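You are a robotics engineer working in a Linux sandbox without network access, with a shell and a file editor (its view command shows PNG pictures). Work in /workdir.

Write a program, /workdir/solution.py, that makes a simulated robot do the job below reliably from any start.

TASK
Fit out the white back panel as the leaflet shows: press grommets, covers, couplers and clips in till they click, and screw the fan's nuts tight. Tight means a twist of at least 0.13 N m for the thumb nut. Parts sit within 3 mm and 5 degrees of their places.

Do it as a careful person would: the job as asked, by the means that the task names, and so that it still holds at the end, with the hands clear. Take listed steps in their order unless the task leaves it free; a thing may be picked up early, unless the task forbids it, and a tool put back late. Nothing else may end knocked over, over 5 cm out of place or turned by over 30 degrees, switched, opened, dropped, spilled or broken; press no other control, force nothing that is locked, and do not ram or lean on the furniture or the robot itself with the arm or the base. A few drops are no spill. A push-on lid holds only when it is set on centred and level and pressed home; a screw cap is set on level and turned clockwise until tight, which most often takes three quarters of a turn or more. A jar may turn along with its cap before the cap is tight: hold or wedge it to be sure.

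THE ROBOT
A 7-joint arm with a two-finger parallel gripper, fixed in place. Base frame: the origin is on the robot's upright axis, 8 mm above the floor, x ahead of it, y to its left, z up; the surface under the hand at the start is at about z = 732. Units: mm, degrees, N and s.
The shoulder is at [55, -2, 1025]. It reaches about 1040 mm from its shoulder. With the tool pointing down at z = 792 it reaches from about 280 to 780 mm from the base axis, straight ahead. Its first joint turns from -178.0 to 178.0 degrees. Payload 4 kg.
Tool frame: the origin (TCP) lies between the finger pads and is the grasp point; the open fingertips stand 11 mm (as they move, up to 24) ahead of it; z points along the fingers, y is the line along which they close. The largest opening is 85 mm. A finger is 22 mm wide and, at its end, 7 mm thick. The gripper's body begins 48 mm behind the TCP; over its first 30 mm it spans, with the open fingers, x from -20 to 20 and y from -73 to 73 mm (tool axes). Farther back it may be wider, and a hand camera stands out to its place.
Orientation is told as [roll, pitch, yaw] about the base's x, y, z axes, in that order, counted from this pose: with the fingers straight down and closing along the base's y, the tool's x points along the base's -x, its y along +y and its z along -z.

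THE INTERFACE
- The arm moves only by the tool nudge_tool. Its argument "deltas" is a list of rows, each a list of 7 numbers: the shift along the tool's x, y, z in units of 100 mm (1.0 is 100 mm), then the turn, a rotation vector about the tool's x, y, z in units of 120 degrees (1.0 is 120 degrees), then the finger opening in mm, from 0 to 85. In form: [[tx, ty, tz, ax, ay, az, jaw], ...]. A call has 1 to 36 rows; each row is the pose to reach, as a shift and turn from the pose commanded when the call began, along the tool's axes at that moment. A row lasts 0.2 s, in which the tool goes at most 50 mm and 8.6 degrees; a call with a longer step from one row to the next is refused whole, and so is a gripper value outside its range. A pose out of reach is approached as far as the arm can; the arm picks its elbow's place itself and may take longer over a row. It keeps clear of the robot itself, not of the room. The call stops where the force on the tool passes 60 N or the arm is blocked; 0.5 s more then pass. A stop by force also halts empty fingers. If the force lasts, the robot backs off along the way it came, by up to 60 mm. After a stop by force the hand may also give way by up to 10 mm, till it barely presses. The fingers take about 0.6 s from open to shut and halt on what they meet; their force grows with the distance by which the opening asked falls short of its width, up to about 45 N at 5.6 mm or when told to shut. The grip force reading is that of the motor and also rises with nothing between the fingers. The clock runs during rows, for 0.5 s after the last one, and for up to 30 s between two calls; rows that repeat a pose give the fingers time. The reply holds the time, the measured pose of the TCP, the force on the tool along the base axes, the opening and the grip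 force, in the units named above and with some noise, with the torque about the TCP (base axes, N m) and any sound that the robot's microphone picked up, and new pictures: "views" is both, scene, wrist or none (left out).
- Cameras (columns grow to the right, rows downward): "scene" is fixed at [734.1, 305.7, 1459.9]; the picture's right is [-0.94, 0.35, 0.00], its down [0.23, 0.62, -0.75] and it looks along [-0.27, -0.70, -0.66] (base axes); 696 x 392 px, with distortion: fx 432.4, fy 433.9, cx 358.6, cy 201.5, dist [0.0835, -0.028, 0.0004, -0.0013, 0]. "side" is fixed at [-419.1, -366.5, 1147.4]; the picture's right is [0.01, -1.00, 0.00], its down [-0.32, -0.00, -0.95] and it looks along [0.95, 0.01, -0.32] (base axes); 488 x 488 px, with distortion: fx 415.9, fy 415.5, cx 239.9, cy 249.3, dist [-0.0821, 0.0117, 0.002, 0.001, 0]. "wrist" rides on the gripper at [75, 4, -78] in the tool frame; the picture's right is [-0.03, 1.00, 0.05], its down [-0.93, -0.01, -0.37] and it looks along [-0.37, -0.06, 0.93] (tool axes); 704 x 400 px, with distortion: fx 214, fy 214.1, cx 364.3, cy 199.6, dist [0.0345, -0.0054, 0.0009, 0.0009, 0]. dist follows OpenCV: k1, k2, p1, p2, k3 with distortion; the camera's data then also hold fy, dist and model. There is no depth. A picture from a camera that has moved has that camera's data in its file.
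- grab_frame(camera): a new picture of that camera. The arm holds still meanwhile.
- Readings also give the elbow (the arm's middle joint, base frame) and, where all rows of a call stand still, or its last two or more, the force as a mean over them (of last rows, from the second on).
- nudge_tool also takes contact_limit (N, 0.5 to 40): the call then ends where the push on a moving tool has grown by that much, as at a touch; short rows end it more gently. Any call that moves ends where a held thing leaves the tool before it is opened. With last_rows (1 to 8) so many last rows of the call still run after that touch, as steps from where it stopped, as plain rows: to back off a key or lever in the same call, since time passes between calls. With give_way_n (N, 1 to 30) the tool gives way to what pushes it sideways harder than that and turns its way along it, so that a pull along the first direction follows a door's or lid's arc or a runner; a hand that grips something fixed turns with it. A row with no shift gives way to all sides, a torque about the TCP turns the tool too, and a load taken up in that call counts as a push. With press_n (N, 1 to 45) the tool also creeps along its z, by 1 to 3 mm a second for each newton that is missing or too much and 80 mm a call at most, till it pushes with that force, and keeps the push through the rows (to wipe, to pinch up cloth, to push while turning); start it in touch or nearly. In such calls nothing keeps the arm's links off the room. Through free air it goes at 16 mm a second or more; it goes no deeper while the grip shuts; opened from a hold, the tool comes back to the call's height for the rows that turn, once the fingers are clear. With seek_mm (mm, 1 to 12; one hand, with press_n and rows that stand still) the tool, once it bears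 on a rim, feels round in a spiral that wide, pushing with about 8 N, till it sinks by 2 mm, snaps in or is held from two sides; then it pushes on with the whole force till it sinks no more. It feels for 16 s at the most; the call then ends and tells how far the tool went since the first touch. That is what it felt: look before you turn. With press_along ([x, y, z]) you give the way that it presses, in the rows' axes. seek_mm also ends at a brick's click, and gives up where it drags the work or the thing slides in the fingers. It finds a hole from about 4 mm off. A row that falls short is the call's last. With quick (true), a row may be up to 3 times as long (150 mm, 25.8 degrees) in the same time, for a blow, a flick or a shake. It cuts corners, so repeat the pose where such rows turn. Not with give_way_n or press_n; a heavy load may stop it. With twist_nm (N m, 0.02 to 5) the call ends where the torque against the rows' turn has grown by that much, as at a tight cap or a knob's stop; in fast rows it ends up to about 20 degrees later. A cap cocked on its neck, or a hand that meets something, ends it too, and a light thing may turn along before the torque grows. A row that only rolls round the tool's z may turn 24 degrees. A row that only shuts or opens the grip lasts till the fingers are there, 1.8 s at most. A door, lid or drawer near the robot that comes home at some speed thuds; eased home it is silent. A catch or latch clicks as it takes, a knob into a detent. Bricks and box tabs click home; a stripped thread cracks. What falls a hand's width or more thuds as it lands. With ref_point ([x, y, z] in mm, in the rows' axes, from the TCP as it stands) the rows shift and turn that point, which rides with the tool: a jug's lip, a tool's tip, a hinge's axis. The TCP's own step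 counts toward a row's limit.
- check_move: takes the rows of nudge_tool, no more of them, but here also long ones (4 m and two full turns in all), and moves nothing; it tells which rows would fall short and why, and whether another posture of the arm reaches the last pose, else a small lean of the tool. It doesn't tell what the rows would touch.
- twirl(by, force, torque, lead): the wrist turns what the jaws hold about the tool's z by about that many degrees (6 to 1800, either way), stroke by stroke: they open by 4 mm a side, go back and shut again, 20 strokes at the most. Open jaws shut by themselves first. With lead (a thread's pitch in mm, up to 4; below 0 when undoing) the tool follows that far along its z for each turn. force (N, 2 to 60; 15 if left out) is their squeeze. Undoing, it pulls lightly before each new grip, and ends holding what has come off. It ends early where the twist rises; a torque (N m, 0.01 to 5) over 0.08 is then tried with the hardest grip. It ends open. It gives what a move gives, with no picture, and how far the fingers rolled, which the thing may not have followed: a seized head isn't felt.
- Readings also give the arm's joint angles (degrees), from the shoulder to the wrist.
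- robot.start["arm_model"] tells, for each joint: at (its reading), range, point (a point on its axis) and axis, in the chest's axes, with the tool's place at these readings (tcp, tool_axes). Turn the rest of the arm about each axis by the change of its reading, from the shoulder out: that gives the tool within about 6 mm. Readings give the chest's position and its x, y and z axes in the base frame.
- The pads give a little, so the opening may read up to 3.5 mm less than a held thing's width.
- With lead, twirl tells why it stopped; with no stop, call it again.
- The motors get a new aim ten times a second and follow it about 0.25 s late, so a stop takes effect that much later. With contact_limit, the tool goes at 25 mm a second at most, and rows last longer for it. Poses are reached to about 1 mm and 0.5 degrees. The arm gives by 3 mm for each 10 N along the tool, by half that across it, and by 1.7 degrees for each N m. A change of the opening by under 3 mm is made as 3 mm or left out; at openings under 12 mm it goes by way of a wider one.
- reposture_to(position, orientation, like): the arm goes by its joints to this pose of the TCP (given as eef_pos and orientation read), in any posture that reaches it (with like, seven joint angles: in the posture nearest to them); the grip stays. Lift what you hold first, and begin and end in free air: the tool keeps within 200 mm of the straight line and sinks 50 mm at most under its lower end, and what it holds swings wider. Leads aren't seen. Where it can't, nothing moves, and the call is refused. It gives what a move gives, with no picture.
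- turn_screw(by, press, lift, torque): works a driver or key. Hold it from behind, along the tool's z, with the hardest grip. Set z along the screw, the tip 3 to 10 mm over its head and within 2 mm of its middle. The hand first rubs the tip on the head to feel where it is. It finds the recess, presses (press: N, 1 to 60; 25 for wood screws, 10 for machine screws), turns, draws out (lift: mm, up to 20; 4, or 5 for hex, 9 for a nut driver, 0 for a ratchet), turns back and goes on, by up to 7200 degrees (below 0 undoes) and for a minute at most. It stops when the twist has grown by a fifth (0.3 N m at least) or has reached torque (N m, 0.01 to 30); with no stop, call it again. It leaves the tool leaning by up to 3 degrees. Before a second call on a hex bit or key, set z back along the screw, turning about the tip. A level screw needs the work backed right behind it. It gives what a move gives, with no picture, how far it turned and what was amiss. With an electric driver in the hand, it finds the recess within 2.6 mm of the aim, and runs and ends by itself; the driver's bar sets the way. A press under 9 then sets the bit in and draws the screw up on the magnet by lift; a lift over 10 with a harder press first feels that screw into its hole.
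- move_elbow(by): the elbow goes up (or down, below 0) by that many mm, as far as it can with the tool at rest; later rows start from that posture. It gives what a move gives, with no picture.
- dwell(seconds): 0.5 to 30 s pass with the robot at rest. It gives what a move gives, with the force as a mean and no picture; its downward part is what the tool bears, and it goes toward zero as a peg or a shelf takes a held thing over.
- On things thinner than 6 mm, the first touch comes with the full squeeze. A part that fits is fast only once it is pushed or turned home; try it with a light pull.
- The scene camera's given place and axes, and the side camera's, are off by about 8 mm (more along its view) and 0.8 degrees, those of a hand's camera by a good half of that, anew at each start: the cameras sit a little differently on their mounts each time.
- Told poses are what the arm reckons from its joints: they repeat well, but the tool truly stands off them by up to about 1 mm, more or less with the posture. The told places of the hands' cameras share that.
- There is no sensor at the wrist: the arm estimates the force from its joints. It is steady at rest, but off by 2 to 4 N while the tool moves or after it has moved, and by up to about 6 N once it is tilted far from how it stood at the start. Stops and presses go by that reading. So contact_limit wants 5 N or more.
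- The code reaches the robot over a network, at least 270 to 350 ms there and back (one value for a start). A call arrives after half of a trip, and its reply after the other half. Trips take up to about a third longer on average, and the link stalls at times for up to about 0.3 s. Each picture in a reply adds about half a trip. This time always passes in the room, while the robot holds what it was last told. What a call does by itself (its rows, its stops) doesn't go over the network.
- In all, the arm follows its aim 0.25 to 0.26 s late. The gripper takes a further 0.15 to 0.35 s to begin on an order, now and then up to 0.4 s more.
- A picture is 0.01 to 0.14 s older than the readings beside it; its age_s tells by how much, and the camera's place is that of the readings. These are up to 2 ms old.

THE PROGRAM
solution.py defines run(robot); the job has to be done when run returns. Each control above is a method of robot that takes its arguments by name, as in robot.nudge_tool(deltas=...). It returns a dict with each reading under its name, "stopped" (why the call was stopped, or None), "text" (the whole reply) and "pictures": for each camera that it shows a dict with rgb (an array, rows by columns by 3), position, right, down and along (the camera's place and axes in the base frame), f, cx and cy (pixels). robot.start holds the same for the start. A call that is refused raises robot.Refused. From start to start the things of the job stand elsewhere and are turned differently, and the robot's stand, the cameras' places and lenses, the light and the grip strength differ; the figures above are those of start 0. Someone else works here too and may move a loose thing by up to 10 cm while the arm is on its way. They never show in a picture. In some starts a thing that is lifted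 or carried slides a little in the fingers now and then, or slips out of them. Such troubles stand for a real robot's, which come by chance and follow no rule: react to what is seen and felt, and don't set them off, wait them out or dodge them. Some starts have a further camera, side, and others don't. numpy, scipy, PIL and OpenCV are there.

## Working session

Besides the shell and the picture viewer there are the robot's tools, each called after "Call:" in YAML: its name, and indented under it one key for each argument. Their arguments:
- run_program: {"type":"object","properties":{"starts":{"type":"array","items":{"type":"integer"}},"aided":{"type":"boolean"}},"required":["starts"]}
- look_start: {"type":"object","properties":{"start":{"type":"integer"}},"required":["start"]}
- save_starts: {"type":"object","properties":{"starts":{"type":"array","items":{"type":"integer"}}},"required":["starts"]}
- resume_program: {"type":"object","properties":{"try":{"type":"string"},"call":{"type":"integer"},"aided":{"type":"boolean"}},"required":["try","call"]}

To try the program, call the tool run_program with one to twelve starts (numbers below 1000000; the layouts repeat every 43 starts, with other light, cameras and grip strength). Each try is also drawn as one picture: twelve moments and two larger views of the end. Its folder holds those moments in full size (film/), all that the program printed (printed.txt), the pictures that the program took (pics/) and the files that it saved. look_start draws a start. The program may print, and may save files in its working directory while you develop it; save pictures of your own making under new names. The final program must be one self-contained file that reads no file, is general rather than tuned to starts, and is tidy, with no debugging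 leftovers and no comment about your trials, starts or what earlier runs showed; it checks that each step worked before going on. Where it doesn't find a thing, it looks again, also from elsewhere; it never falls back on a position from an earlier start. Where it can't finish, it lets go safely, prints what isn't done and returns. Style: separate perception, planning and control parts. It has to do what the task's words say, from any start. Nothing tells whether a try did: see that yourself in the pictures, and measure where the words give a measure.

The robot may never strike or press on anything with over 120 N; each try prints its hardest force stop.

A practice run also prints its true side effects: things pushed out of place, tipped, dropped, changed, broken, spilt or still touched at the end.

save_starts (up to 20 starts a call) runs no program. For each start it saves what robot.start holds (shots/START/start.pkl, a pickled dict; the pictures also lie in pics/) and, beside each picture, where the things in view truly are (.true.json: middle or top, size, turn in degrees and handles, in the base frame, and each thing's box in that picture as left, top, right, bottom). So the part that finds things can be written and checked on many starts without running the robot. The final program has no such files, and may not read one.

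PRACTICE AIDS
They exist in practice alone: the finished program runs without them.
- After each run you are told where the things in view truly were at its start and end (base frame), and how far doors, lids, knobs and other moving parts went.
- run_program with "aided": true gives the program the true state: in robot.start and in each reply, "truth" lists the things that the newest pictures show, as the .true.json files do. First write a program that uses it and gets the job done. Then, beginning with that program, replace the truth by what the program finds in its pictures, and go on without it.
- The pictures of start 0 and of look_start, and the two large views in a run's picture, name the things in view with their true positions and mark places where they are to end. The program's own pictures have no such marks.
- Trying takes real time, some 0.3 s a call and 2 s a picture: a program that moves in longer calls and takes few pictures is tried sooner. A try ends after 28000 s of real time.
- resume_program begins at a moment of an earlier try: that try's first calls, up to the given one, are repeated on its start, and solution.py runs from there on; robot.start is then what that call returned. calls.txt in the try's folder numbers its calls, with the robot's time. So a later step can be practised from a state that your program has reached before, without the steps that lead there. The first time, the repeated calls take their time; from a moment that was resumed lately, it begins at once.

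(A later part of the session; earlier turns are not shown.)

```bash
cd /workdir && cat src/a_geom.py src/b_view.py src/c_shapes.py src/d_things.py
```

```text
from functools import lru_cache

import cv2
import numpy as np
from scipy.optimize import least_squares
from scipy.spatial.transform import Rotation

# ======================================================================================
# Geometry: poses are 4 x 4 matrices, lengths mm, angles degrees
# ======================================================================================

UP = np.array([0.0, 0.0, 1.0])
TOOL_DOWN = np.diag([-1.0, 1.0, -1.0])


def pose(position=(0, 0, 0), rotation=np.eye(3)):
    T = np.eye(4)
    T[:3, :3] = rotation
    T[:3, 3] = position
    return T


def turn(vector):
    return Rotation.from_rotvec(np.asarray(vector, float), degrees=True).as_matrix()


def turn_of(rotation):
    return Rotation.from_matrix(rotation[:3, :3]).as_rotvec(degrees=True)


def flat(x, y, z, yaw=0.0):
    return pose((x, y, z), turn((0, 0, yaw)))


def twist(six):
    return pose(six[:3], turn(six[3:6]))


def inverse(T):
    return pose(-T[:3, :3].T @ T[:3, 3], T[:3, :3].T)


def apply(T, points):
    return np.asarray(points, float) @ T[:3, :3].T + T[:3, 3]


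def raised(T, by):
    return pose((0, 0, by)) @ T


def yaw_of(T):
    return np.degrees(np.arctan2(T[1, 0], T[0, 0]))


def tilt_of(T):
    return np.degrees(np.arccos(np.clip(T[2, 2], -1, 1)))


def wrap(angle, period=360.0):
    return (angle + period / 2) % period - period / 2


def norm(vector):
    return float(np.linalg.norm(vector))


def reading_pose(reply):
    angles = Rotation.from_euler("xyz", reply["orientation"], degrees=True)
    return pose(reply["eef_pos"], angles.as_matrix() @ TOOL_DOWN)


# ======================================================================================
# Perception 1: pictures
# ======================================================================================


class View:
    """A picture with its lens and the pose of its camera in the base frame."""

    def __init__(self, picture):
        self.rgb = np.asarray(picture["rgb"])[..., :3].astype(np.float32)
        self.height, self.width = self.rgb.shape[:2]
        axes = np.column_stack([picture["right"], picture["down"], picture["along"]])
        self.told = pose(picture["position"], Rotation.from_matrix(axes).as_matrix())
        self.pose = self.told.copy()
        self.focal = np.array([picture["f"], picture.get("fy", picture["f"])], float)
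        self.centre = np.array([picture["cx"], picture["cy"]], float)
        self.dist = np.zeros(5)
        given = np.asarray(picture.get("dist", []), float)[:5]
        self.dist[:len(given)] = given
        k1, k2, _, _, k3 = self.dist
        r2 = np.linspace(0, 9, 400)
        folds = 1 + 3 * k1 * r2 + 5 * k2 * r2 ** 2 + 7 * k3 * r2 ** 3 < 0.35
        self.widest = r2[np.argmax(folds)] if folds.any() else r2[-1]
        self.screens = []

    @property
    def eye(self):
        return self.pose[:3, 3]

    def pixels(self, local):
        """Pixels of points given in the camera's frame, and whether the lens covers them."""
        depth = np.maximum(local[..., 2], 1.0)
        x, y = local[..., 0] / depth, local[..., 1] / depth
        r2 = x * x + y * y
        covered = (local[..., 2] > 1.0) & (r2 < self.widest)
        r2 = np.minimum(r2, self.widest)
        k1, k2, p1, p2, k3 = self.dist
        gain = 1 + r2 * (k1 + r2 * (k2 + r2 * k3))
        u = x * gain + 2 * p1 * x * y + p2 * (r2 + 2 * x * x)
        v = y * gain + p1 * (r2 + 2 * y * y) + 2 * p2 * x * y
        return np.stack([u, v], -1) * self.focal + self.centre, covered

    def project(self, points):
        return self.pixels(apply(inverse(self.pose), points))

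    def shows(self, uv, margin=3):
        return ((uv[..., 0] > margin) & (uv[..., 0] < self.width - 1 - margin)
                & (uv[..., 1] > margin) & (uv[..., 1] < self.height - 1 - margin))

    def sample(self, uv, image=None):
        uv = np.asarray(uv, np.float32)
        grid = uv if uv.ndim == 3 else uv[None]
        out = cv2.remap(self.rgb if image is None else image, grid[..., 0], grid[..., 1],
                        cv2.INTER_CUBIC, borderMode=cv2.BORDER_REPLICATE)
        return out if uv.ndim == 3 else out[0]

    def plan(self, frame, xs, ys):
        """The picture as it would lie on the plane z = 0 of a frame, and where it is valid."""
        gx, gy = np.meshgrid(xs, ys)
        uv, covered = self.project(apply(frame, np.dstack([gx, gy, np.zeros_like(gx)])))
        return self.sample(uv), covered & self.shows(uv, 1)


# ======================================================================================
# Perception 2: shapes, made of upright cylinders and boxes with marks on their faces
# ======================================================================================

SPACING = 1.2


def segment(start, end, spacing=SPACING):
    """Samples of a straight edge, as rows of point and direction."""
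    start, end = np.asarray(start, float), np.asarray(end, float)
    length = norm(end - start)
    inset = min(0.9, 0.4 * length) / length
    along = np.linspace(inset, 1 - inset, max(2, int(length / spacing)))[:, None]
    return np.hstack([start + along * (end - start), np.tile((end - start) / length, (len(along), 1))])


def ring(diameter, z, at=(0, 0), spacing=SPACING):
    a = np.linspace(0, 2 * np.pi, max(16, int(np.pi * diameter / spacing)), endpoint=False)
    r = diameter / 2
    return np.column_stack([at[0] + r * np.cos(a), at[1] + r * np.sin(a), np.full(len(a), z),
                            -np.sin(a), np.cos(a), np.zeros(len(a))])


def corners(width, depth, z, at=(0, 0)):
    return np.array([[at[0] + i * width / 2, at[1] + j * depth / 2, z]
                     for i, j in ((-1, -1), (1, -1), (1, 1), (-1, 1))])


def oblong(width, depth, z, at=(0, 0), spacing=SPACING):
    c = corners(width, depth, z, at)
    return np.vstack([segment(c[i], c[(i + 1) % 4], spacing) for i in range(4)])


def slab_span(origins, steps, low, high):
    steps = np.where(np.abs(steps) < 1e-9, 1e-9, steps)
    a, b = (low - origins) / steps, (high - origins) / steps
    return np.minimum(a, b), np.maximum(a, b)


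def outside(excess):
    """Signed distance from how far points lie beyond a solid along each of its measures."""
    return np.linalg.norm(np.maximum(excess, 0), axis=1) + np.minimum(excess.max(1), 0)


class Box:
    def __init__(self, width, depth, low, high, at=(0, 0), spacing=SPACING):
        self.low = np.array([at[0] - width / 2, at[1] - depth / 2, low], float)
        self.high = np.array([at[0] + width / 2, at[1] + depth / 2, high], float)
        bottom, top = corners(width, depth, low, at), corners(width, depth, high, at)
        self.hull = np.vstack([bottom, top])
        self.rims = np.vstack([oblong(width, depth, low, at, spacing), oblong(width, depth, high, at, spacing)]
                              + [segment(a, b, spacing) for a, b in zip(bottom, top)])

    def edges(self, eye):
        return self.rims

    def span(self, origins, steps, halo):
        enter, leave = slab_span(origins, steps, self.low - halo, self.high + halo)
        return enter.max(1), leave.min(1)

    def distance(self, points):
        return outside(np.maximum(self.low - points, points - self.high))


class Cylinder:
    def __init__(self, diameter, low, high, at=(0, 0), spacing=SPACING):
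        self.radius, self.low, self.high, self.at = diameter / 2, low, high, np.array(at, float)
        self.rims = np.vstack([ring(diameter, z, at, spacing) for z in (low, high)])
        self.hull = np.vstack([ring(diameter, z, at, 5)[:, :3] for z in (low, high)])

    def edges(self, eye):
        toward = eye[:2] - self.at
        if norm(toward) <= self.radius:
            return self.rims
        middle, half = np.arctan2(toward[1], toward[0]), np.arccos(self.radius / norm(toward))
        feet = [self.at + self.radius * np.array([np.cos(a), np.sin(a)]) for a in (middle - half, middle + half)]
        return np.vstack([self.rims] + [segment((*foot, self.low), (*foot, self.high)) for foot in feet])

    def span(self, origins, steps, halo):
        enter, leave = slab_span(origins[:, 2], steps[:, 2], self.low - halo, self.high + halo)
        o, d = origins[:, :2] - self.at, steps[:, :2]
        a, b = (d * d).sum(1) + 1e-9, (o * d).sum(1)
        root = np.sqrt(np.maximum(b * b - a * ((o * o).sum(1) - (self.radius + halo) ** 2), 0))
        return np.maximum(enter, (-b - root) / a), np.minimum(leave, (-b + root) / a)

    def distance(self, points):
        radial = np.hypot(*(points[:, :2] - self.at).T) - self.radius
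        return outside(np.column_stack([radial, np.maximum(self.low - points[:, 2], points[:, 2] - self.high)]))


def extruded(profile, width):
    """Edges of an outline in y and z that is drawn out along x."""
    ends = [[(x, y, z) for y, z in profile] for x in (-width / 2, width / 2)]
    return np.vstack([segment(end[i - 1], end[i]) for end in ends for i in range(len(end))]
                     + [segment(a, b) for a, b in zip(*ends)])


class Shape:
    """fillers are solids that hide things but whose edges are given among the marks.
    halo: how far beyond its faces the shape is taken to hide other things."""

    def __init__(self, solids, marks=(), fillers=(), halo=0.6):
        self.edged, self.solids, self.halo = solids, [*solids, *fillers], halo
        self.marks = np.vstack(list(marks) + [np.zeros((0, 6))])
        self.hull = np.vstack([solid.hull for solid in self.solids])
        self.skin = np.vstack([self.hull] + [solid.rims[::2, :3] for solid in self.solids])
        self.middle = (self.hull.min(0) + self.hull.max(0)) / 2
        self.radius = np.linalg.norm(self.hull - self.middle, axis=1).max()

    def distance(self, T, points):
        local = apply(inverse(T), points)
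        return np.min([solid.distance(local) for solid in self.solids], axis=0)

    def entry(self, T, starts, ends, halo):
        """How far along each stretch it first meets this shape, standing at T; inf if not at all."""
        back = inverse(T)
        origins = apply(back, starts)
        steps = apply(back, ends) - origins
        spans = [solid.span(origins, steps, halo) for solid in self.solids]
        return np.min([np.where(np.maximum(a, 0) < np.minimum(b, 1), a, np.inf) for a, b in spans], axis=0)

    def edges(self, T, eye):
        """The edges that face the eye, as points and directions in the shape's frame."""
        local = apply(inverse(T), eye)
        samples = np.vstack([self.marks] + [solid.edges(local) for solid in self.edged])
        samples = samples[np.isinf(self.entry(T, apply(T, samples[:, :3]), eye, -0.05))]
        return samples[:, :3], samples[:, 3:]


def hidden(points, eye, screens, halo=0.0):
    """Which points the screens (shape, pose) hide from the eye."""
    mask = np.zeros(len(points), bool)
    if len(points):
        middle = points.mean(0)
        reach = np.linalg.norm(points - middle, axis=1).max() + 3
        for shape, T in screens:
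            offset, ray = apply(T, shape.middle) - middle, eye - middle
            if norm(offset - np.clip(offset @ ray / (ray @ ray), 0, 1) * ray) < shape.radius + reach:
                mask |= np.isfinite(shape.entry(T, points, eye, shape.halo + halo))
    return mask


def clearance(shape, T, obstacles, enough=15.0):
    """The least distance from a shape at T to the obstacles (shape, pose), counted up to enough."""
    least = enough
    skin, middle = apply(T, shape.skin), apply(T, shape.middle)[None]
    for other, place in obstacles:
        if least > -1 and other.distance(place, middle)[0] < shape.radius + least:
            least = min(least, other.distance(place, skin).min(), shape.distance(T, apply(place, other.hull)).min())
    return float(least)

# ======================================================================================
# The things of the job. A part's origin is the middle of the face on which it seats;
# the panel's is the middle of its top, with y away from the robot.
# ======================================================================================

PANEL_SIZE = (300.0, 150.0)
PANEL_HOLES = {
    "large grommet": ((-100, 28), (40.9,)), "small grommet": ((-20, 28), (30.9,)),
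    "fan": ((85, 25), (33.0,)), "aerial coupler": ((-115, -43), (16.9,)),
    "network coupler": ((-65, -43), (17.0, 21.0)), "video coupler": ((-12, -43), (27.0, 13.0)),
    "clip 1": ((35, -47), (7.0, 11.0)), "clip 2": ((80, -47), (7.0, 11.0)), "clip 3": ((125, -47), (7.0, 11.0)),
}
STUD_PLACES = ((65, 5), (105, 45))
STUD_TOP = 34.0
STUDS = Shape([Cylinder(4, 0, STUD_TOP, at) for at in STUD_PLACES])
TRAY_LEVEL = -12.0
BENCH_LEVEL = -28.0
TRAY_PLACES = ((-285, -10), (285, -10))
TRAY_SIZE = (170.0, 220.0)
TRAY = Shape([Box(*TRAY_SIZE, BENCH_LEVEL - TRAY_LEVEL, 0, spacing=4)], halo=-1)
CRADLE = Shape([Box(*PANEL_SIZE, -5, 0, spacing=4), Box(330, 180, BENCH_LEVEL, -5, spacing=4)], halo=-1)
BENCH = Shape([Box(3000, 3000, BENCH_LEVEL - 100, BENCH_LEVEL, spacing=1000)], halo=-1)
LEAFLET_SLOPE = 63.0
NEAREST_LEAFLET = 102.0
LEAFLET_ZONE = Shape([Box(900, 300, -100, 0, (0, 150), spacing=1000)])
SQUARE = [(i, j) for i in (-20, 20) for j in (-20, 20)]
MESH = [(i * 8.5, j * 8.5) for i in (-1.5, -0.5, 0.5, 1.5) for j in (-1.5, -0.5, 0.5, 1.5)]
CLIP_PROFILE = [(side * y, z) for side in (1, -1)
                for y, z in [(11, 0), (11, 16), (3.2, 16), (3.2, 13), (6, 13), (6, 4)][::side]]


class Kind:
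    """size: the head across x and y; sides: the heights between which the fingers can hold it;
    period: the turn after which it looks the same (0 if round); bore: the opening in its middle."""

    def __init__(self, name, size, sides, period, shape, bore=0):
        self.name, self.size, self.sides, self.period, self.shape, self.bore = name, size, sides, period, shape, bore
        self.top = max(shape.hull[:, 2].max(), shape.marks[:, 2].max(initial=0))
        self.peg = -shape.hull[:, 2].min()
        self.symmetries = [flat(0, 0, 0, yaw) for yaw in np.arange(0, 360, period or 15)]


KINDS = {kind.name: kind for kind in (
    Kind("large grommet", (48, 48), (0, 8), 0,
         Shape([Cylinder(48, 0, 8), Cylinder(40, -11, 0)], [ring(32.6, 8), ring(32.6, -11)]), 32.6),
    Kind("small grommet", (38, 38), (0, 8), 0,
         Shape([Cylinder(38, 0, 8), Cylinder(30, -11, 0)], [ring(22.6, 8), ring(22.6, -11)]), 22.6),
    Kind("large cover", (44, 44), (0, 8), 0,
         Shape([Cylinder(44, 0, 8), Cylinder(32, -7, 0)], [ring(40, 10), ring(22, 10)], [Cylinder(40, 8, 10)])),
    Kind("small cover", (34, 34), (0, 8), 0,
         Shape([Cylinder(34, 0, 8), Cylinder(22, -7, 0)], [ring(30, 10), ring(16.4, 10)], [Cylinder(30, 8, 10)])),
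    Kind("aerial coupler", (22, 22), (0, 8), 0,
         Shape([Cylinder(21.6, 0, 8.5), Cylinder(10, 8.5, 16), Cylinder(16, -11, 0)])),
    Kind("network coupler", (21, 25), (0, 11), 180,
         Shape([Box(21, 25, 0, 11), Box(16, 20, -11, 0)], [oblong(11.5, 10.5, 11)])),
    Kind("video coupler", (31, 17), (0, 11), 180,
         Shape([Box(31, 17, 0, 11), Box(26, 12, -11, 0)], [oblong(15.5, 5.5, 11)])),
    Kind("clip", (14, 22), (0, 16), 180,
         Shape([Box(6, 10, -10, 0)], [extruded(CLIP_PROFILE, 14)],
               [Box(14, 22, 0, 4)] + [Box(14, 5, 3, 16, (0, y)) for y in (-8.5, 8.5)]
               + [Box(14, 7.8, 13, 16, (0, y)) for y in (-7.1, 7.1)])),
    Kind("fan", (50, 50), (0, 15), 90,
         Shape([Box(50, 50, 0, 15)], [ring(43, 15), ring(14, 15)] + [ring(5, 15, at) for at in SQUARE])),
    Kind("guard", (50, 50), (0, 9), 90,
         Shape([Box(50, 50, 0, 9)], [oblong(6.5, 6.5, 9, at, 3) for at in MESH] + [ring(5, 9, at) for at in SQUARE])),
    Kind("nut", (18, 18), (4, 13), 0,
         Shape([Cylinder(17.7, 4, 13), Cylinder(12, 0, 4)], [ring(4.4, 13), ring(4.4, 0)])),
)}

# The leaflet's steps in their order: part, kind, its place on the panel, and the part that it sits on.
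STEPS = (
    ("large grommet", "large grommet", (-100, 28, 0), None),
    ("small grommet", "small grommet", (-20, 28, 0), None),
    ("large cover", "large cover", (-100, 28, 8), "large grommet"),
    ("small cover", "small cover", (-20, 28, 8), "small grommet"),
    ("aerial coupler", "aerial coupler", (-115, -43, 0), None),
    ("network coupler", "network coupler", (-65, -43, 0), None),
    ("video coupler", "video coupler", (-12, -43, 0), None),
    ("clip 1", "clip", (35, -47, 0), None),
    ("clip 2", "clip", (80, -47, 0), None),
    ("clip 3", "clip", (125, -47, 0), None),
    ("fan", "fan", (85, 25, 0), None),
    ("guard", "guard", (85, 25, 15), "fan"),
    ("nut 1", "nut", (65, 5, 24), "guard"),
    ("nut 2", "nut", (105, 45, 24), "guard"),
)
```

```bash
cd /workdir && cat src/e_fit.py src/f_panel.py src/g_hand.py src/h_locate.py
```

```text
# ======================================================================================
# Perception 3: fitting shapes to pictures
# ======================================================================================


def image_normals(view, points, directions):
    """Pixels of edge samples, their unit normals in the picture and whether they are in view."""
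    uv, covered = view.project(points)
    along = view.project(points + 0.2 * directions)[0] - uv
    normals = np.column_stack([along[:, 1], -along[:, 0]])
    normals /= np.linalg.norm(normals, axis=1, keepdims=True) + 1e-9
    return uv, normals, covered & view.shows(uv)


def find_edges(view, uv, normals, reach, signed=False):
    """Offset along each normal to the likeliest edge, and that edge's contrast.
    With signed, only edges that get darker along the normal count."""
    step = 0.25
    s = np.arange(-reach - 1.0, reach + 1.0 + step / 2, step)
    line = uv[:, None] + s[None, :, None] * normals[:, None]
    across = 0.8 * np.column_stack([-normals[:, 1], normals[:, 0]])[:, None]
    profile = (view.sample(line) + view.sample(line + across) + view.sample(line - across)) / 3
    change = profile[:, 6:] - profile[:, :-6]
    contrast = np.maximum(-change.mean(2), 0) if signed else np.sqrt((change ** 2).mean(2))
    before, here, after = contrast[:, :-2], contrast[:, 1:-1], contrast[:, 2:]
    s = s[4:-4]
    merit = np.where((here >= before) & (here > after), here * np.exp(-(s / reach) ** 2), 0)
    rows, best = np.arange(len(uv)), merit.argmax(1)
    a, b, c = before[rows, best], here[rows, best], after[rows, best]
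    offset = s[best] + step * np.clip(0.5 * (a - c) / np.minimum(a - 2 * b + c, -1e-6), -1, 1)
    return offset, np.where(merit[rows, best] > 0, b, 0)


class Match:
    """Edge samples of a model, tied to the edges found for them in one view."""

    def __init__(self, view, T, points, directions, reach, signed=False):
        uv, normals, seen = image_normals(view, apply(T, points), directions @ T[:3, :3].T)
        self.view, self.points, self.normals = view, points[seen], normals[seen]
        self.offset = self.contrast = np.zeros(0)
        if seen.any():
            self.offset, self.contrast = find_edges(view, uv[seen], self.normals, reach, signed)
        self.found = uv[seen] + self.offset[:, None] * self.normals
        least = 25.0 if signed else 3.0
        self.weight = np.clip((self.contrast - least) / (least + 9.0), 0, 1)

    def errors(self, in_camera):
        uv = self.view.pixels(apply(in_camera, self.points))[0]
        return ((uv - self.found) * self.normals).sum(1)


def solve_pose(matches, T, give, scale, anchor):
    """The pose that suits the matches best. give: how far it may depart from the anchor
    along and about the anchor's axes (0 holds it)."""
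    give = np.asarray(give, float)
    free = give > 0
    change = inverse(anchor) @ T
    state = np.r_[change[:3, 3], turn_of(change)] * free
    cameras = [inverse(match.view.pose) @ anchor for match in matches]
    weight = np.concatenate([match.weight for match in matches])

    def errors(x):
        moved = twist(x)
        return np.concatenate([match.errors(camera @ moved) for match, camera in zip(matches, cameras)])

    for _ in range(3):
        e = errors(state)
        slope = np.column_stack([(errors(state + 0.01 * axis) - e) / 0.01 for axis in np.eye(6)[free]])
        w = weight / (1 + (e / scale) ** 2)
        stiffness = 1 / give[free] ** 2
        state[free] -= np.linalg.solve((slope.T * w) @ slope + np.diag(stiffness),
                                       (slope.T * w) @ e + stiffness * state[free])
    return anchor @ twist(state)


def visible_edges(view, shape, T, screens):
    """The shape's edges that none of the screens (shape, pose) hides."""
    points, directions = shape.edges(T, view.eye)
    keep = ~hidden(apply(T, points), view.eye, [*screens, *view.screens])
    return points[keep], directions[keep]


def fit_shape(views, shape, T, give, screens, reaches=(3, 2, 1.5, 1.2)):
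    """Refine a shape's pose. Returns it and the share of its outline that the pictures bear out."""
    anchor = T
    for reach in (*reaches, None):
        matches = [Match(view, T, *visible_edges(view, shape, T, screens), reach or 1.5) for view in views]
        if sum(len(match.points) for match in matches) < 20:
            return T, 0.0
        if reach:
            T = solve_pose(matches, T, give, reach / 3, anchor)
    agree = np.concatenate([(np.abs(match.offset) < 0.8) * np.clip(match.contrast / 4 - 0.75, 0, 1)
                            for match in matches])
    return T, float(agree.mean())


def grain_field(rgb, valid, blur):
    """Edge direction (as doubled angle) times a saturating strength, for each pixel."""
    smooth = cv2.GaussianBlur(np.sqrt(np.maximum(rgb, 0) + 8), (0, 0), 0.7)
    gx, gy = (cv2.Sobel(smooth, cv2.CV_32F, i, j, ksize=3) / 8 for i, j in ((1, 0), (0, 1)))
    xx, yy, xy = (gx * gx).mean(2), (gy * gy).mean(2), (gx * gy).mean(2)
    field = np.dstack([xx - yy, 2 * xy]) / (xx + yy + 0.12 ** 2)[..., None]
    field[cv2.erode(valid.astype(np.uint8), np.ones((3, 3), np.uint8)) == 0] = 0
    return cv2.GaussianBlur(field, (0, 0), blur)


def peaks(score, count, apart):
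    score, found = score.copy(), []
    for _ in range(count):
        row, column = np.unravel_index(score.argmax(), score.shape)
        found.append((row, column, float(score[row, column])))
        score[max(row - apart, 0):row + apart + 1, max(column - apart, 0):column + apart + 1] = -9
    return found


def propose(view, kind, frame, half, count):
    """Likely poses of an upright part that seats on the frame's plane, within half (x, y) of its origin."""
    cell = 0.75
    rim = int(np.hypot(*kind.size) / 2 / cell) + 2
    xs, ys = (np.arange(-int(h / cell) - rim, int(h / cell) + rim + 1) * cell for h in half)
    samples = np.vstack([kind.shape.marks] + [solid.rims for solid in kind.shape.edged])
    samples = samples[np.abs(samples[:, 5]) < 0.5]
    levels, counts = np.unique(samples[samples[:, 2] > 7.5, 2], return_counts=True)
    yaws = np.arange(0, kind.period, 5.0) if kind.period else [0.0]
    scores = 0
    for level in levels[counts > 0.15 * counts.sum()]:
        field = grain_field(*view.plan(frame @ flat(0, 0, level), xs, ys), blur=0.8)
        face = samples[samples[:, 2] == level]
        maps = []
        for yaw in yaws:
            spot = np.round(face[:, :3] @ turn((0, 0, yaw)).T / cell).astype(int) + rim
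            angle = 2 * (np.arctan2(face[:, 4], face[:, 3]) + np.radians(yaw + 90))
            stencil = np.zeros((2 * rim + 1, 2 * rim + 1, 2), np.float32)
            np.add.at(stencil, (spot[:, 1], spot[:, 0]), np.column_stack([np.cos(angle), np.sin(angle)]))
            maps.append(cv2.matchTemplate(field, stencil, cv2.TM_CCORR))
        scores = scores + np.array(maps)
    return [frame @ flat(xs[column + rim], ys[row + rim], 0, yaws[scores[:, row, column].argmax()])
            for row, column, _ in peaks(scores.max(0), count, int(4 / cell))]


# ======================================================================================
# Perception 4: the panel, and the hand camera's true seat
# ======================================================================================

SEARCH_HEIGHT = 768.0
PANEL_GIVE = (30, 30, 30, 5, 5, 10)


def panel_edges():
    """Edge samples of the panel's top; each has the white on its left."""
    outline = oblong(*PANEL_SIZE, 0, spacing=4.0)
    holes = np.vstack([ring(size[0], 0, at, 1.5) if len(size) == 1 else oblong(*size, 0, at)
                       for at, size in PANEL_HOLES.values()])
    samples = np.vstack([outline, holes * [1, 1, 1, -1, -1, -1]])
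    return samples[:, :3], samples[:, 3:]


def match_panel(view, T, reach, screens=()):
    points, directions = panel_edges()
    keep = ~hidden(apply(T, points), view.eye, [(STUDS, T), *screens, *view.screens], 1.0)
    return Match(view, T, points[keep], -directions[keep], reach, signed=True)


def fit_panel(view, T, reaches, give=PANEL_GIVE, screens=()):
    """Refine the panel's pose. Returns it and the share of its edges that the picture bears out."""
    anchor = T
    for reach in reaches:
        match = match_panel(view, T, reach, screens)
        if match.weight.sum() < 40:
            return T, 0.0
        T = solve_pose([match], T, give, reach / 4, anchor)
    match = match_panel(view, T, 2, screens)
    return T, float(np.mean((np.abs(match.offset) < 1.0) & (match.weight > 0))) if len(match.points) else 0.0


def panel_stencil(yaw, cell):
    half = int(195 / cell)
    grid = np.arange(-3 * half - 1, 3 * half + 2) * cell / 3
    x, y, _ = np.moveaxis(np.dstack([*np.meshgrid(grid, grid), np.zeros((len(grid),) * 2)]) @ turn((0, 0, yaw)), 2, 0)
    beyond = np.maximum(np.abs(x) - PANEL_SIZE[0] / 2, np.abs(y) - PANEL_SIZE[1] / 2)
    stencil = np.where(beyond < 0, np.where(beyond > -12, 1.0, 0.25), np.where(beyond < 12, -1.0, 0.0))
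    for at, size in PANEL_HOLES.values():
        stencil[np.hypot(x - at[0], y - at[1]) < np.mean(size) / 2] = -2.5
    stencil -= (beyond < 12) * stencil.sum() / (beyond < 12).sum()
    return cv2.resize(stencil.astype(np.float32), (2 * half + 1,) * 2, interpolation=cv2.INTER_AREA)


def search_panel(view, middle, half, height):
    """The likeliest panel within half of middle (x, y) at about that height, and its share."""
    cell = 5.0
    grid = np.arange(-half - 200, half + 200, cell)
    rgb, valid = view.plan(flat(*middle, height), grid, grid)
    if valid.sum() < 500:
        return None, 0.0
    light = np.log(np.maximum(rgb.min(2), 0) + 20)
    light[~valid] = np.median(light[valid])
    yaws = np.arange(0, 360, 4.0)
    scores = np.array([cv2.matchTemplate(light, panel_stencil(yaw, cell), cv2.TM_CCORR) for yaw in yaws])
    rim = (len(grid) - scores.shape[1]) // 2
    fits = []
    for row, column, _ in peaks(scores.max(0), 3, 10):
        for flip in (0, 180):
            guess = flat(middle[0] + grid[column + rim], middle[1] + grid[row + rim], height,
                         yaws[scores[:, row, column].argmax()] + flip)
            px = np.mean(view.focal) / norm(guess[:3, 3] - view.eye)
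            reaches = [max(2.0, mm * px) for mm in (12, 9, 6, 4, 2, 1)]
            T, share = fit_panel(view, guess, reaches, (30, 30, 15, 1, 1, 10))
            fits.append((share * holes_dark(view, T), T))
    share, T = max(fits, key=lambda fit: fit[0])
    return T, share


def holes_dark(view, T):
    """The share of the panel's large holes that look darker than the top beside them."""
    middles = np.array([(*at, 0) for at, size in PANEL_HOLES.values() if min(size) > 12])
    uv, covered = view.project(apply(T, middles))
    beside = view.project(apply(T, middles * [1, 0, 0] + [0, -15, 0]))[0]
    dark = view.sample(uv).mean(1) < 0.75 * view.sample(beside).mean(1)
    return float(np.mean(dark & covered & view.shows(uv)))


def calibrate(views, sightings):
    """From the panel as sighted in views from several poses: the camera's true seat relative
    to its told one, the panel's pose, and the mean misfit in mm."""
    seen = [inverse(view.pose) @ T for view, T in zip(views, sightings)]
    first = sightings[0]

    def misfit(x):
        gaps = [inverse(first @ twist(x[6:])) @ view.told @ twist(x[:6]) @ local for view, local in zip(views, seen)]
        return np.concatenate([np.r_[gap[:3, 3], 2.5 * turn_of(gap)] for gap in gaps])

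    best = least_squares(misfit, np.zeros(12), loss="soft_l1", f_scale=0.5)
    return twist(best.x[:6]), first @ twist(best.x[6:]), float(np.abs(best.fun).mean())



# ======================================================================================
# The hand's own shape, and the scene as it is known
# ======================================================================================

PAD_WIDTH = 22.0
PALM = Shape([Box(40, 146, -98, -48, spacing=5)])


def tip_reach(gap):
    """How far the fingertips stand ahead of the TCP at this opening."""
    return np.sqrt(57.15 ** 2 - (gap / 2 - 4.9) ** 2) - 32.7


@lru_cache(maxsize=None)
def fingers(gap):
    tip = tip_reach(gap)
    links = ((PAD_WIDTH, 7, 0, 0, 38, 1.2), (18, 7, 7, 8, 38, 2), (38, 34, 0, 38, 72, 4))
    return Shape([Box(width, thick, tip - far, tip - near, (0, side * (gap / 2 + out + thick / 2)), spacing)
                  for width, thick, out, near, far, spacing in links for side in (-1, 1)])


@lru_cache(maxsize=None)
def housing(eye):
    """The gripper's body, the wrist and what they carry; the camera's lens is at eye in the tool frame."""
    return Shape([*PALM.solids, Cylinder(78, -350, -96, spacing=5),
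                  Box(24, 36, -116, -76, (-41, 0), spacing=4), Box(48, 92, -162, -133, (58, 0), spacing=5),
                  Box(36, 32, eye[2] - 33, eye[2] + 3, eye[:2], spacing=4)])


class Part:
    """pose is None while it isn't known; lead then is where the part was last known to be."""

    def __init__(self, name, kind, place, base):
        self.name, self.kind, self.place, self.base = name, KINDS[kind], place, base
        self.pose = self.lead = self.slot = None
        self.done = False

    def lose(self, lead):
        self.pose, self.lead = None, lead


class Scene:
    def __init__(self, panel):
        self.panel = panel
        self.trays = [panel @ flat(*at, TRAY_LEVEL) for at in TRAY_PLACES]
        self.boards = [(BENCH, panel), (CRADLE, panel)] + [(TRAY, tray) for tray in self.trays]
        self.leaflet = self.leaflet_at(NEAREST_LEAFLET, 0)
        self.parts = [Part(*step) for step in STEPS]

    def leaflet_at(self, y, yaw):
        """The zone that the leaflet takes up if its foot crosses the panel's y axis there."""
        return LEAFLET_ZONE, self.panel @ flat(0, y, BENCH_LEVEL, yaw) @ twist((0, 0, 0, LEAFLET_SLOPE, 0, 0))

    def others(self, part=None):
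        """All known parts but this one."""
        return [(other.kind.shape, other.pose) for other in self.parts if other is not part and other.pose is not None]

    def solids(self, part=None):
        return [*self.boards, (STUDS, self.panel), *self.others(part)]

    def obstacles(self, part=None):
        return [*self.solids(part), self.leaflet]

    def goal(self, part):
        return self.panel @ flat(*part.place)

    def heights(self, xy, solids):
        """The height of the topmost of the solids at each place."""
        above, below = (np.column_stack([xy, np.full(len(xy), self.panel[2, 3] + z)]) for z in (100, -100))
        return above[:, 2] - 200 * np.min([shape.entry(T, above, below, 0) for shape, T in solids], axis=0)

    def in_holes(self, xy, margin):
        """Which places lie in a hole of the panel or a slot of a tray."""
        inside = np.zeros(len(xy), bool)
        for part in self.parts:
            for T in (part.slot, self.goal(part)) if part.kind.peg else ():
                if T is not None:
                    depth = np.full(len(xy), T[2, 3] - part.kind.peg / 2)
                    inside |= part.kind.shape.distance(T, np.column_stack([xy, depth])) < min(margin, 3)
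        return inside


# ======================================================================================
# Perception 5: parts on the trays, in the fingers and in their places
# ======================================================================================

SURE = 0.58


def upright_give(kind, height=1.0):
    return (5, 5, height, 0, 0, 8 if kind.period else 0)


def nearest_alike(kind, T, other):
    """Of the poses in which the part looks the same as at T, the one turned least from the other."""
    return min((T @ S for S in kind.symmetries), key=lambda alike: norm(turn_of(inverse(other) @ alike)))


def tray_fits(views, tray, screens):
    """What may stand upright on a tray or in its slots, as (merit, kind, pose).
    Large shapes get a lead, since small ones can be read into their patterns."""
    fits = []
    for kind in KINDS.values():
        for view in views:
            for guess in propose(view, kind, tray, np.array(TRAY_SIZE) / 2, 6):
                T, share = fit_shape(views, kind.shape, guess, upright_give(kind), screens)
                if share > SURE - 0.05 and abs(T[2, 3] - tray[2, 3]) < 1.8:
                    fits.append((share + max(kind.size) / 200, kind, T))
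    return fits


def assign(scene, fits):
    """Give the best fits that don't overlap to the parts of their kinds."""
    for _, kind, T in sorted(fits, key=lambda fit: -fit[0]):
        waiting = [part for part in scene.parts if part.kind is kind and part.pose is None]
        if waiting and clearance(kind.shape, T, scene.others()) > 1:
            part = waiting[0]
            part.pose = part.slot = nearest_alike(kind, T, scene.goal(part))


def find_in_hand(view, kind, tool, in_tool):
    """Where a part sits in the fingers, in the tool frame, and the share of it that is seen.
    One picture hardly tells the distance; that is settled by taking a slide to go downward."""
    expected = tool @ in_tool
    middle = apply(expected, (0, 0, np.mean(kind.sides)))
    fits = []
    for slide in (0, 2, 4, 6.5, 9):
        for pivot in (0, -9, 9, -20, 20):
            moved = pose(middle - slide * UP, turn(pivot * tool[:3, 1])) @ pose(-middle) @ expected
            T, share = fit_shape([view], kind.shape, moved, (4, 4, 4, 3, 3, 2 if kind.period else 0), [])
            fits.append((share - 0.004 * slide - 0.008 * abs(pivot), T))
    share, T = max(fits, key=lambda fit: fit[0])
    ray = apply(T, (0, 0, kind.top)) - view.eye
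    weights = np.array([1 / 0.4, 1 / 0.4, 1 / 4.0])
    shift = apply(T, (0, 0, np.mean(kind.sides))) - middle
    along = -np.dot(weights * shift, weights * ray) / np.dot(weights * ray, weights * ray)
    return inverse(tool) @ pose(along * ray) @ T, share
```

```bash
cd /workdir && cat src/k_plan.py src/m_arm.py src/p_job.py
```

```text
# ======================================================================================
# Planning 1: what the arm can reach
# ======================================================================================

SHOULDER = np.array([60.0, 0.0, 1025.0])
UPPER_ARM, FOREARM, WRIST_TO_TCP = 420.8, 314.3, 309.5
EASY_SPAN = (270.0, 714.0)


def attitude(yaw, lean=0.0):
    """The tool pointing down, its camera toward yaw + 180, leant about the closing line
    so that the fingers point toward the camera's side."""
    return turn((0, 0, yaw)) @ TOOL_DOWN @ turn((0, lean, 0))


def bearing(position):
    return np.degrees(np.arctan2(position[1] - SHOULDER[1], position[0] - SHOULDER[0]))


def yaw_and_lean(T):
    """The tool's yaw, counted so that the last joint stays within its range, and its lean."""
    middle = bearing(T[:3, 3]) + 180
    yaw = middle + wrap(np.degrees(np.arctan2(-T[0, 1], T[1, 1])) - middle)
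    return yaw, turn_of(attitude(yaw).T @ T[:3, :3])[1]


def strain(T):
    """How awkward this tool pose is for the arm with its elbow up; inf if it is out of easy reach."""
    wrist = T[:3, 3] - WRIST_TO_TCP * T[:3, 2]
    span = norm(wrist - SHOULDER)
    if not EASY_SPAN[0] < span < EASY_SPAN[1]:
        return np.inf
    slope = (np.arccos((wrist[2] - SHOULDER[2]) / span)
             + np.arccos((FOREARM ** 2 + span ** 2 - UPPER_ARM ** 2) / (2 * FOREARM * span)))
    hand = (turn((0, 0, bearing(wrist))) @ turn((0, np.degrees(slope), 0))).T @ T[:3, :3]
    swivel, bend, roll = np.degrees([np.arctan2(hand[1, 2], hand[0, 2]), np.arccos(np.clip(hand[2, 2], -1, 1)),
                                     np.arctan2(-hand[2, 1], hand[2, 0])])
    if abs(swivel) > 100 or not 12 < bend < 108 or abs(roll) > 150:
        return np.inf
    return (swivel / 80) ** 2 + (roll / 110) ** 2


def line(start, goal, step, swing=7.5):
    """Poses from start (left out) to goal, at most step mm and swing degrees apart."""
    angles = np.array([yaw_and_lean(T) for T in (start, goal)])
    rests = np.array([turn_of(attitude(*a).T @ T[:3, :3]) for a, T in zip(angles, (start, goal))])
    shift = goal[:3, 3] - start[:3, 3]
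    sweep = norm(angles[1] - angles[0]) + norm(rests[1] - rests[0])
    count = int(np.ceil(max(norm(shift) / step, sweep / swing, 1)))
    return [pose(start[:3, 3] + u * shift, attitude(*((1 - u, u) @ angles)) @ turn((1 - u, u) @ rests))
            for u in np.arange(1, count + 1) / count]


def backed_off(tool, height):
    """The tool drawn back by that height within the plane of its pads."""
    way = UP - tool[2, 1] * tool[:3, 1]
    return pose(way * height / way[2]) @ tool


# ======================================================================================
# Planning 2: holds and transfers
# ======================================================================================

PLAY = 9.0
LEANS = (0, 7, 13, 19, 26, 33, 40, 47, 54, 62, 70, 80, 90, 100, 110, 120, 130, 140, 150, 160, 170, 180)
STAGING_SPOTS = ((0, -160), (-110, -160), (110, -160))


class Hold:
    """A way to have a part in the fingers: its pose in the tool frame and its width there."""

    def __init__(self, in_tool, width, cost=0.0):
        self.in_tool, self.width, self.cost = in_tool, width, cost

    def tool(self, part_pose):
        return part_pose @ inverse(self.in_tool)


def holds_at(kind, across, lean):
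    """Holds on a part's head with the fingers at that lean to its axis, the firmest first."""
    rotation = attitude(90 - 90 * across, lean)
    width = kind.size[across]
    low, high = kind.sides
    breadth = min(kind.size[1 - across], PAD_WIDTH) if kind.period else 0
    face = np.array([x * attitude(90 - 90 * across)[:, 0] + z * UP
                     for x in np.linspace(-0.45, 0.45, 7) * breadth for z in np.linspace(low, high, 16)])
    holds = []
    for aside in (0, -4, 4, -7.5, 7.5):
        for depth in (-1.5, 0, 1.2, 2.5, 3.5, 6, 9):
            tip = (low + high) / 2 * UP + rotation @ (aside, 0, depth)
            x, _, z = ((face - tip) @ rotation).T
            covered = np.mean((np.abs(x) < PAD_WIDTH / 2 - 1) & (z < 0))
            if covered * (high - low) > 4:
                tool = pose(tip - tip_reach(width) * rotation[:, 2], rotation)
                holds.append(Hold(inverse(tool), width, 6 * (1 - covered) + abs(aside) / 8 + 0.5 * across))
    return sorted(holds, key=lambda hold: hold.cost)


def levelled(kind, T):
    """The same pose of a round part, turned about its axis so that its x lies level."""
    if kind.period or tilt_of(T) < 2:
        return T
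    return T @ flat(0, 0, 0, np.degrees(np.arctan2(-T[2, 0], T[2, 1])))


class Transfer:
    """Take the part, lying at pick, in that hold and bring it to put, which may be its goal."""

    def __init__(self, hold, pick, put, final):
        self.hold, self.pick, self.put, self.final = hold, pick, put, final


class Planner:
    def __init__(self, scene, eye):
        self.scene = scene
        self.eye = eye
        self.housing = housing(tuple(np.round(eye)))

    def room(self, tool, gap, obstacles):
        """The hand's clearance; its housing, known less well, has to keep 4 mm more."""
        least = clearance(fingers(round(gap)), tool, obstacles)
        return least if least < 0 else min(least, clearance(self.housing, tool, obstacles, 20) - 4)

    def stance_cost(self, tool, width, obstacles):
        """How awkward it is to open or shut the fingers there; inf if it can't be done."""
        if any(self.room(tool, gap, obstacles) < 0.6 for gap in (width, width + PLAY)):
            return np.inf
        near, *farther = (self.room(backed_off(tool, h), width + PLAY, obstacles) for h in (4, 12, 24))
        if min(farther) < 1:
            return np.inf
        return max(strain(tool), strain(raised(tool, 45))) + 1.5 * max(0.0, 4.5 - near)

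    def best_stance(self, hold, options, obstacles):
        """Of the options (least possible cost, extra cost, part pose), the cheapest and its cost."""
        best = (np.inf, None)
        for bound, extra, T in options:
            if bound >= best[0]:
                break
            cost = extra + self.stance_cost(hold.tool(T), hold.width, obstacles)
            if cost < best[0]:
                best = (cost, T)
        return best

    def link(self, part, picks, puts, steepest):
        """The best hold that suits one of the picks and one of the puts, each an (extra cost, pose).
        Returns its cost, the hold and the two poses."""
        kind, obstacles = part.kind, self.scene.obstacles(part)

        def options(hold, poses):
            tools = [(extra, T, hold.tool(T)) for extra, T in poses]
            costs = [(extra + (1 + tool[2, 2]) * 6 + (tool[2, 1] * 4) ** 2, T, tool) for extra, T, tool in tools
                     if tool[2, 2] < -0.45 and abs(tool[2, 1]) < 0.65]
            bounds = [(extra + strain(tool), extra, T) for extra, T, tool in costs]
            return sorted((option for option in bounds if option[0] < np.inf), key=lambda option: option[0])

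        queue = []
        for lean in {side * lean for lean in LEANS if lean <= steepest for side in (1, -1)}:
            for across in (0, 1) if kind.period == 180 else (0,):
                holds = holds_at(kind, across, lean)
                ends = options(holds[0], picks), options(holds[0], puts)
                if all(ends):
                    queue += [(hold.cost + ends[0][0][0] + ends[1][0][0], hold, ends) for hold in holds]
        best = (np.inf, None, None, None)
        for bound, hold, ends in sorted(queue, key=lambda item: item[0]):
            if bound >= best[0]:
                break
            put_cost, put = self.best_stance(hold, ends[1][:8], obstacles)
            if put_cost < np.inf:
                pick_cost, pick = self.best_stance(hold, ends[0], obstacles)
                if hold.cost + put_cost + pick_cost < best[0]:
                    best = (hold.cost + put_cost + pick_cost, hold, pick, put)
        return best

    def stagings(self, part, rotations):
        """Poses in which the part would rest on a free stretch of the bench, turned any way about the upright."""
        kind, panel, others = part.kind, self.scene.panel, self.scene.others(part)
        for spot in STAGING_SPOTS:
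            place = apply(panel, (*spot, BENCH_LEVEL))
            if all(norm((T[:3, 3] - place)[:2]) > 100 for _, T in others):
                break
        return [pose(place - (kind.shape.hull @ rotation[2]).min() * UP, turn((0, 0, yaw)) @ rotation)
                for rotation in rotations for yaw in bearing(place) + np.arange(0, 360, 15)]

    def transfer(self, part):
        """The next move for a part: to its goal if that can be done in one hold; else to the bench,
        upright, or at least lying so that it can be set upright from there."""
        kind, goal = part.kind, self.scene.goal(part)
        start = levelled(kind, part.pose)
        picks = [(0.0, start @ S) for S in kind.symmetries]
        if kind.period:
            direct = [self.link(part, [(0.0, start @ S)], [(0.0, goal @ S)], 35) for S in kind.symmetries]
        else:
            direct = [self.link(part, picks, [(0.0, goal @ S) for S in kind.symmetries], 35)]
        cost, *move = min(direct, key=lambda link: link[0])
        if cost < 14:
            return Transfer(*move, True)
        sides = [turn((tilt, 0, 0)) @ turn((0, 0, yaw)) for tilt in (78, 90) for yaw in (0, 90, 180, 270)]
        upright = [(0.0, T) for T in self.stagings(part, [np.eye(3)])]
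        lying = [(6 * abs(turn((0, 0, bearing(T[:3, 3])))[:, 0] @ T[:3, 2]) + (tilt_of(T) - 78) / 6, T)
                 for T in self.stagings(part, sides)]
        as_it_is = [(0.0, T) for T in self.stagings(part, [start[:3, :3]])]
        for puts in (upright, lying, as_it_is):
            other_cost, *other = self.link(part, picks, puts, 180)
            if other_cost < (cost - 6 if puts is upright else np.inf):
                return Transfer(*other, False)
            if cost < np.inf:
                return Transfer(*move, True)
        return None

    def press_stance(self, part, put):
        """The tool pose and opening with which the fingertips stand on the middle of a seated part."""
        kind, obstacles = part.kind, self.scene.obstacles(part)
        gap = kind.bore + 0.5 if kind.bore else 14.0 if min(kind.size) > 30 else 0.0
        options = []
        for lean in (0, 7, 13, 19, 26):
            for yaw in np.arange(0, 360, 90 if kind.period else 15):
                rotation = attitude(yaw_of(put) + yaw, lean)
                low_edge = (-PAD_WIDTH / 2 * (lean > 0), 0, tip_reach(gap))
                tool = pose(apply(put, (0, 0, kind.top)) - rotation @ low_edge, rotation)
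                if strain(tool) < np.inf:
                    options.append((lean / 3 + self.stance_cost(tool, gap, obstacles), tool))
            if any(cost < np.inf for cost, _ in options):
                return min(options, key=lambda option: option[0])[1], gap
        return None, gap

    # ---- ways ----

    def way(self, start, goal, gap, part=None, hold=None):
        """Waypoints that rise no more than it takes to keep the hand, and the part in it, clear of things."""
        obstacles = self.scene.obstacles(part if hold else None)
        steps = [start] + line(start, goal, 8, 6)

        def clear(T):
            if hold is None:
                return self.room(T, gap, obstacles) > 9
            return self.room(T, gap, obstacles) > 6 and clearance(part.kind.shape, T @ hold.in_tool, obstacles) > 6

        def climb(poses):
            height, heights = poses[0][2, 3], []
            for T in poses:
                while height < max(start[2, 3], goal[2, 3]) + 250 and not clear(raised(T, height - T[2, 3])):
                    height += 3
                heights.append(height)
            return np.array(heights)

        needed = np.minimum(climb(steps), climb(steps[::-1])[::-1])
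        needed[[0, -1]] = np.maximum(needed[[0, -1]], (start[2, 3], goal[2, 3]))
        apart = np.abs(np.subtract.outer(*[np.arange(len(steps))] * 2))
        heights = np.max(needed - 6.0 * np.maximum(apart - 1, 0), axis=1)
        bends = np.r_[True, np.abs(np.diff(heights, 2)) > 0.01, True]
        return [raised(T, height - T[2, 3]) for T, height, bend in zip(steps, heights, bends) if bend] + [goal]

    def vantage(self, point, distance, beyond, aside):
        """A tool pose from which the hand camera sees a point from that distance, its line of sight
        tilted by those degrees: to beyond the point, as seen from the robot, and to one side."""
        yaw, obstacles = bearing(point), self.scene.obstacles()
        for tilt in np.arange(beyond, -50, -5.0):
            for more in (0, 20, 40):
                lens = point + (distance + more) * turn((0, 0, yaw)) @ turn((aside, 0, 0)) @ turn((0, tilt, 0)) @ UP
                rotation = attitude(yaw + 180, 12 - tilt)
                tool = pose(lens - rotation @ self.eye, rotation)
                if strain(tool) < np.inf and self.room(tool, 85, obstacles) > 14:
                    return tool
        return None

# ======================================================================================
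# Control 1: the arm
# ======================================================================================


class Setback(Exception):
    """A step did not work as meant; the part has to be looked at anew."""


class Arm:
    def __init__(self, robot):
        self.robot = robot
        self.jaw = 85.0
        self.snaps = 0
        self.seat = np.eye(4)
        self.note(robot.start)

    def note(self, reply):
        self.reply = reply
        self.pose = reading_pose(reply)
        self.gap = reply["finger_gap"]
        self.force = np.array(reply.get("mean force", reply["wrist_force"]), float)
        self.snaps += any(word in str(reply.get("heard", "")) for word in ("snap", "click"))
        return reply

    def look(self):
        view = View(self.robot.grab_frame(camera="wrist")["pictures"]["wrist"])
        view.pose = view.told @ self.seat
        view.screens = [(fingers(round(self.gap)), self.pose), (PALM, self.pose)]
        return view

    def run(self, poses, **options):
        """Go through the poses, one a row. The rows count from the pose as it reads now."""
        back = inverse(self.pose)
        rows = [[*map(float, (back @ T)[:3, 3] / 100), *map(float, turn_of(back @ T) / 120), float(self.jaw)]
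                for T in poses]
        return self.note(self.robot.nudge_tool(deltas=rows, views="none", **options))

    def move(self, *goals, step=35.0, rest=2, **options):
        """Go through the goals along straight lines. Returns False if something stopped the arm."""
        poses = []
        for goal in goals:
            poses += line(poses[-1] if poses else self.pose, goal, step)
        poses += [poses[-1]] * rest
        while poses:
            count = 1
            while count < min(len(poses), 36) and norm(turn_of(inverse(self.pose) @ poses[count])) < 150:
                count += 1
            if self.run(poses[:count], **options)["stopped"]:
                return False
            poses = poses[count:]
        return True

    def trim(self, goal, within=0.22):
        """Come to the goal exactly. Each pass comes in the same way, so the joints' drag repeats."""
        aside = turn((0, 0, bearing(goal[:3, 3]))) @ (0, 1.5, 0) + 4 * UP
        for _ in range(4):
            self.run([pose(aside) @ goal] * 2 + [pose(aside / 2) @ goal] + [goal] * 2)
            if norm(self.pose[:2, 3] - goal[:2, 3]) < within:
                break

    def touch(self, goal, limit=5.0):
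        """Go slowly to the goal. Returns True if the tool met something on the way."""
        return not self.move(goal, step=1.5, rest=1, contact_limit=limit)

    def press(self, force, rows=8, **options):
        """Push straight down with that force."""
        down = [float(x) for x in self.pose[:3, :3].T @ -UP]
        self.run([self.pose] * rows, press_n=float(force), press_along=down, **options)

    def ease(self):
        """Take a push off, so that the tool stays where it is when the fingers open."""
        for _ in range(3):
            if self.force[2] > 4:
                self.press(1.0)

    def grip(self, jaw):
        self.jaw = float(np.clip(jaw, 0, 85))
        self.run([self.pose] * 3)

    def straighten(self):
        """Bring the elbow back up where it has drifted aside."""
        if abs(self.reply["joint angles"][2]) > 20:
            self.note(self.robot.move_elbow(by=200))



# ======================================================================================
# Control 2: the job
# ======================================================================================

NUT_TORQUE = 0.2
NUT_PITCH = 0.7
NUT_BORE = 6.4
SNAP_ZONE = 2.6
LOOKS = ((24, 0), (-4, -26), (-4, 26), (-14, 0))


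class Fitter:
    def __init__(self, robot):
        self.robot = robot
        self.arm = Arm(robot)
        self.scene = self.plan = None

    # ---- getting to know the bench ----

    def sight_panel(self):
        fits = [search_panel(View(picture), (200, -100), 700, SEARCH_HEIGHT)
                for picture in self.robot.start["pictures"].values()]
        T, share = max(fits, key=lambda fit: fit[1])
        return flat(*T[:3, 3], yaw_of(T))

    def measure_panel(self, panel):
        def over(y, z, yaw, lean):
            return pose(apply(panel, (0, y, z)), attitude(yaw_of(panel) + 270 + yaw, lean))

        self.arm.move(over(-30, 170, -90, 0))
        T, share = search_panel(self.arm.look(), panel[:2, 3], 60, panel[2, 3])
        panel = flat(*T[:3, 3], yaw_of(T))
        views, sightings = [], []
        for stance in ((0, 90, -90, 0), (-20, 90, 0, -18), (-40, 90, 0, 25), (-10, 90, 0, 0), (0, 90, 90, 0)):
            self.arm.move(over(*stance))
            view = self.arm.look()
            T, share = fit_panel(view, panel, (20, 14, 9, 5, 3, 2, 1.5))
            if share > 0.8:
                views.append(view)
                sightings.append(T)
        self.arm.seat, T, misfit = calibrate(views, sightings)
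        eye = (inverse(self.arm.pose) @ view.told @ self.arm.seat)[:3, 3]
        log("calib", len(views), self.arm.seat[:3, 3], turn_of(self.arm.seat), T[:3, 3], turn_of(T), misfit, view.focal)
        self.scene = Scene(flat(*T[:3, 3], yaw_of(T)))
        self.plan = Planner(self.scene, eye)
        self.arm.move(over(0, 110, 45, 42))
        self.arm.move(over(0, 110, 0, 42))
        keep("leaflet", self, [self.arm.look()])

    def survey(self):
        scene, fits = self.scene, []
        for tray in scene.trays[::-1]:
            views = [self.look_at(apply(tray, (0, y, 0)), 175, 12, 0) for y in (25, -60)]
            fits += tray_fits(views, tray, scene.boards)
            keep("survey", self, views)
        assign(scene, fits)
        log("survey", [(part.name, local(self, part.pose)[:4]) for part in scene.parts if part.pose is not None])

    def look_at(self, point, distance, beyond, aside):
        tool = self.plan.vantage(point, distance, beyond, aside)
        if tool is not None:
            self.arm.jaw = 85.0
            self.travel(tool)
        return self.arm.look()

    def examine(self, point, distance=165, looks=LOOKS):
        return [self.look_at(point, distance, *look) for look in looks]

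    # ---- moving about ----

    def travel(self, goal, part=None, hold=None):
        arm = self.arm
        way = self.plan.way(arm.pose, goal, arm.gap if hold else max(arm.gap, arm.jaw), part, hold)
        if not arm.move(*way, step=15 if hold else 35):
            raise Setback("the arm was stopped on its way")
        if norm(arm.pose[:3, 3] - goal[:3, 3]) > 6 or norm(turn_of(inverse(goal) @ arm.pose)) > 4:
            raise Setback("the arm fell short")

    def check_hold(self, hold):
        if self.arm.gap < hold.width - 3:
            raise Setback("it left the fingers")

    # ---- taking a part ----

    def pick(self, part, move):
        arm, kind, hold, at = self.arm, part.kind, move.hold, move.pick
        tool = hold.tool(at)
        tips = apply(tool, fingers(round(hold.width + PLAY)).hull)[:, 2].min()
        above = apply(at, kind.shape.hull)[:, 2].max() - tips + 2.5
        arm.jaw = hold.width + PLAY
        self.travel(backed_off(tool, above + 10))
        seen, share = fit_shape([arm.look()], kind.shape, at, (1, 1, 0.3, 0, 0, 0), self.scene.solids(part))
        log("pick", part.name, local(self, at), "yaw/lean %.0f %.0f" % yaw_and_lean(tool), "hover", round(share, 2), seen[:3, 3] - at[:3, 3], arm.reply["joint angles"])
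        if share > SURE and tilt_of(at) < 10:
            at = seen
        tool = hold.tool(at)
        arm.trim(backed_off(tool, above), 0.5)
        if arm.touch(tool, 8) and arm.pose[2, 3] - tool[2, 3] > 2:
            raise Setback("the fingers met something")
        arm.grip(0)
        log("  shut", arm.gap, (inverse(arm.pose) @ at)[:3, 3] - hold.in_tool[:3, 3], arm.force)
        if abs(arm.gap - hold.width) > 2.5:
            raise Setback("the fingers did not shut on it")
        in_tool = inverse(arm.pose) @ at
        in_tool[1, 3] = hold.in_tool[1, 3]
        hold = Hold(pose(in_tool[:3, 3], hold.in_tool[:3, :3]), arm.gap)
        arm.move(backed_off(arm.pose, kind.peg + 3), step=3, rest=0)
        self.check_hold(hold)
        return hold
```

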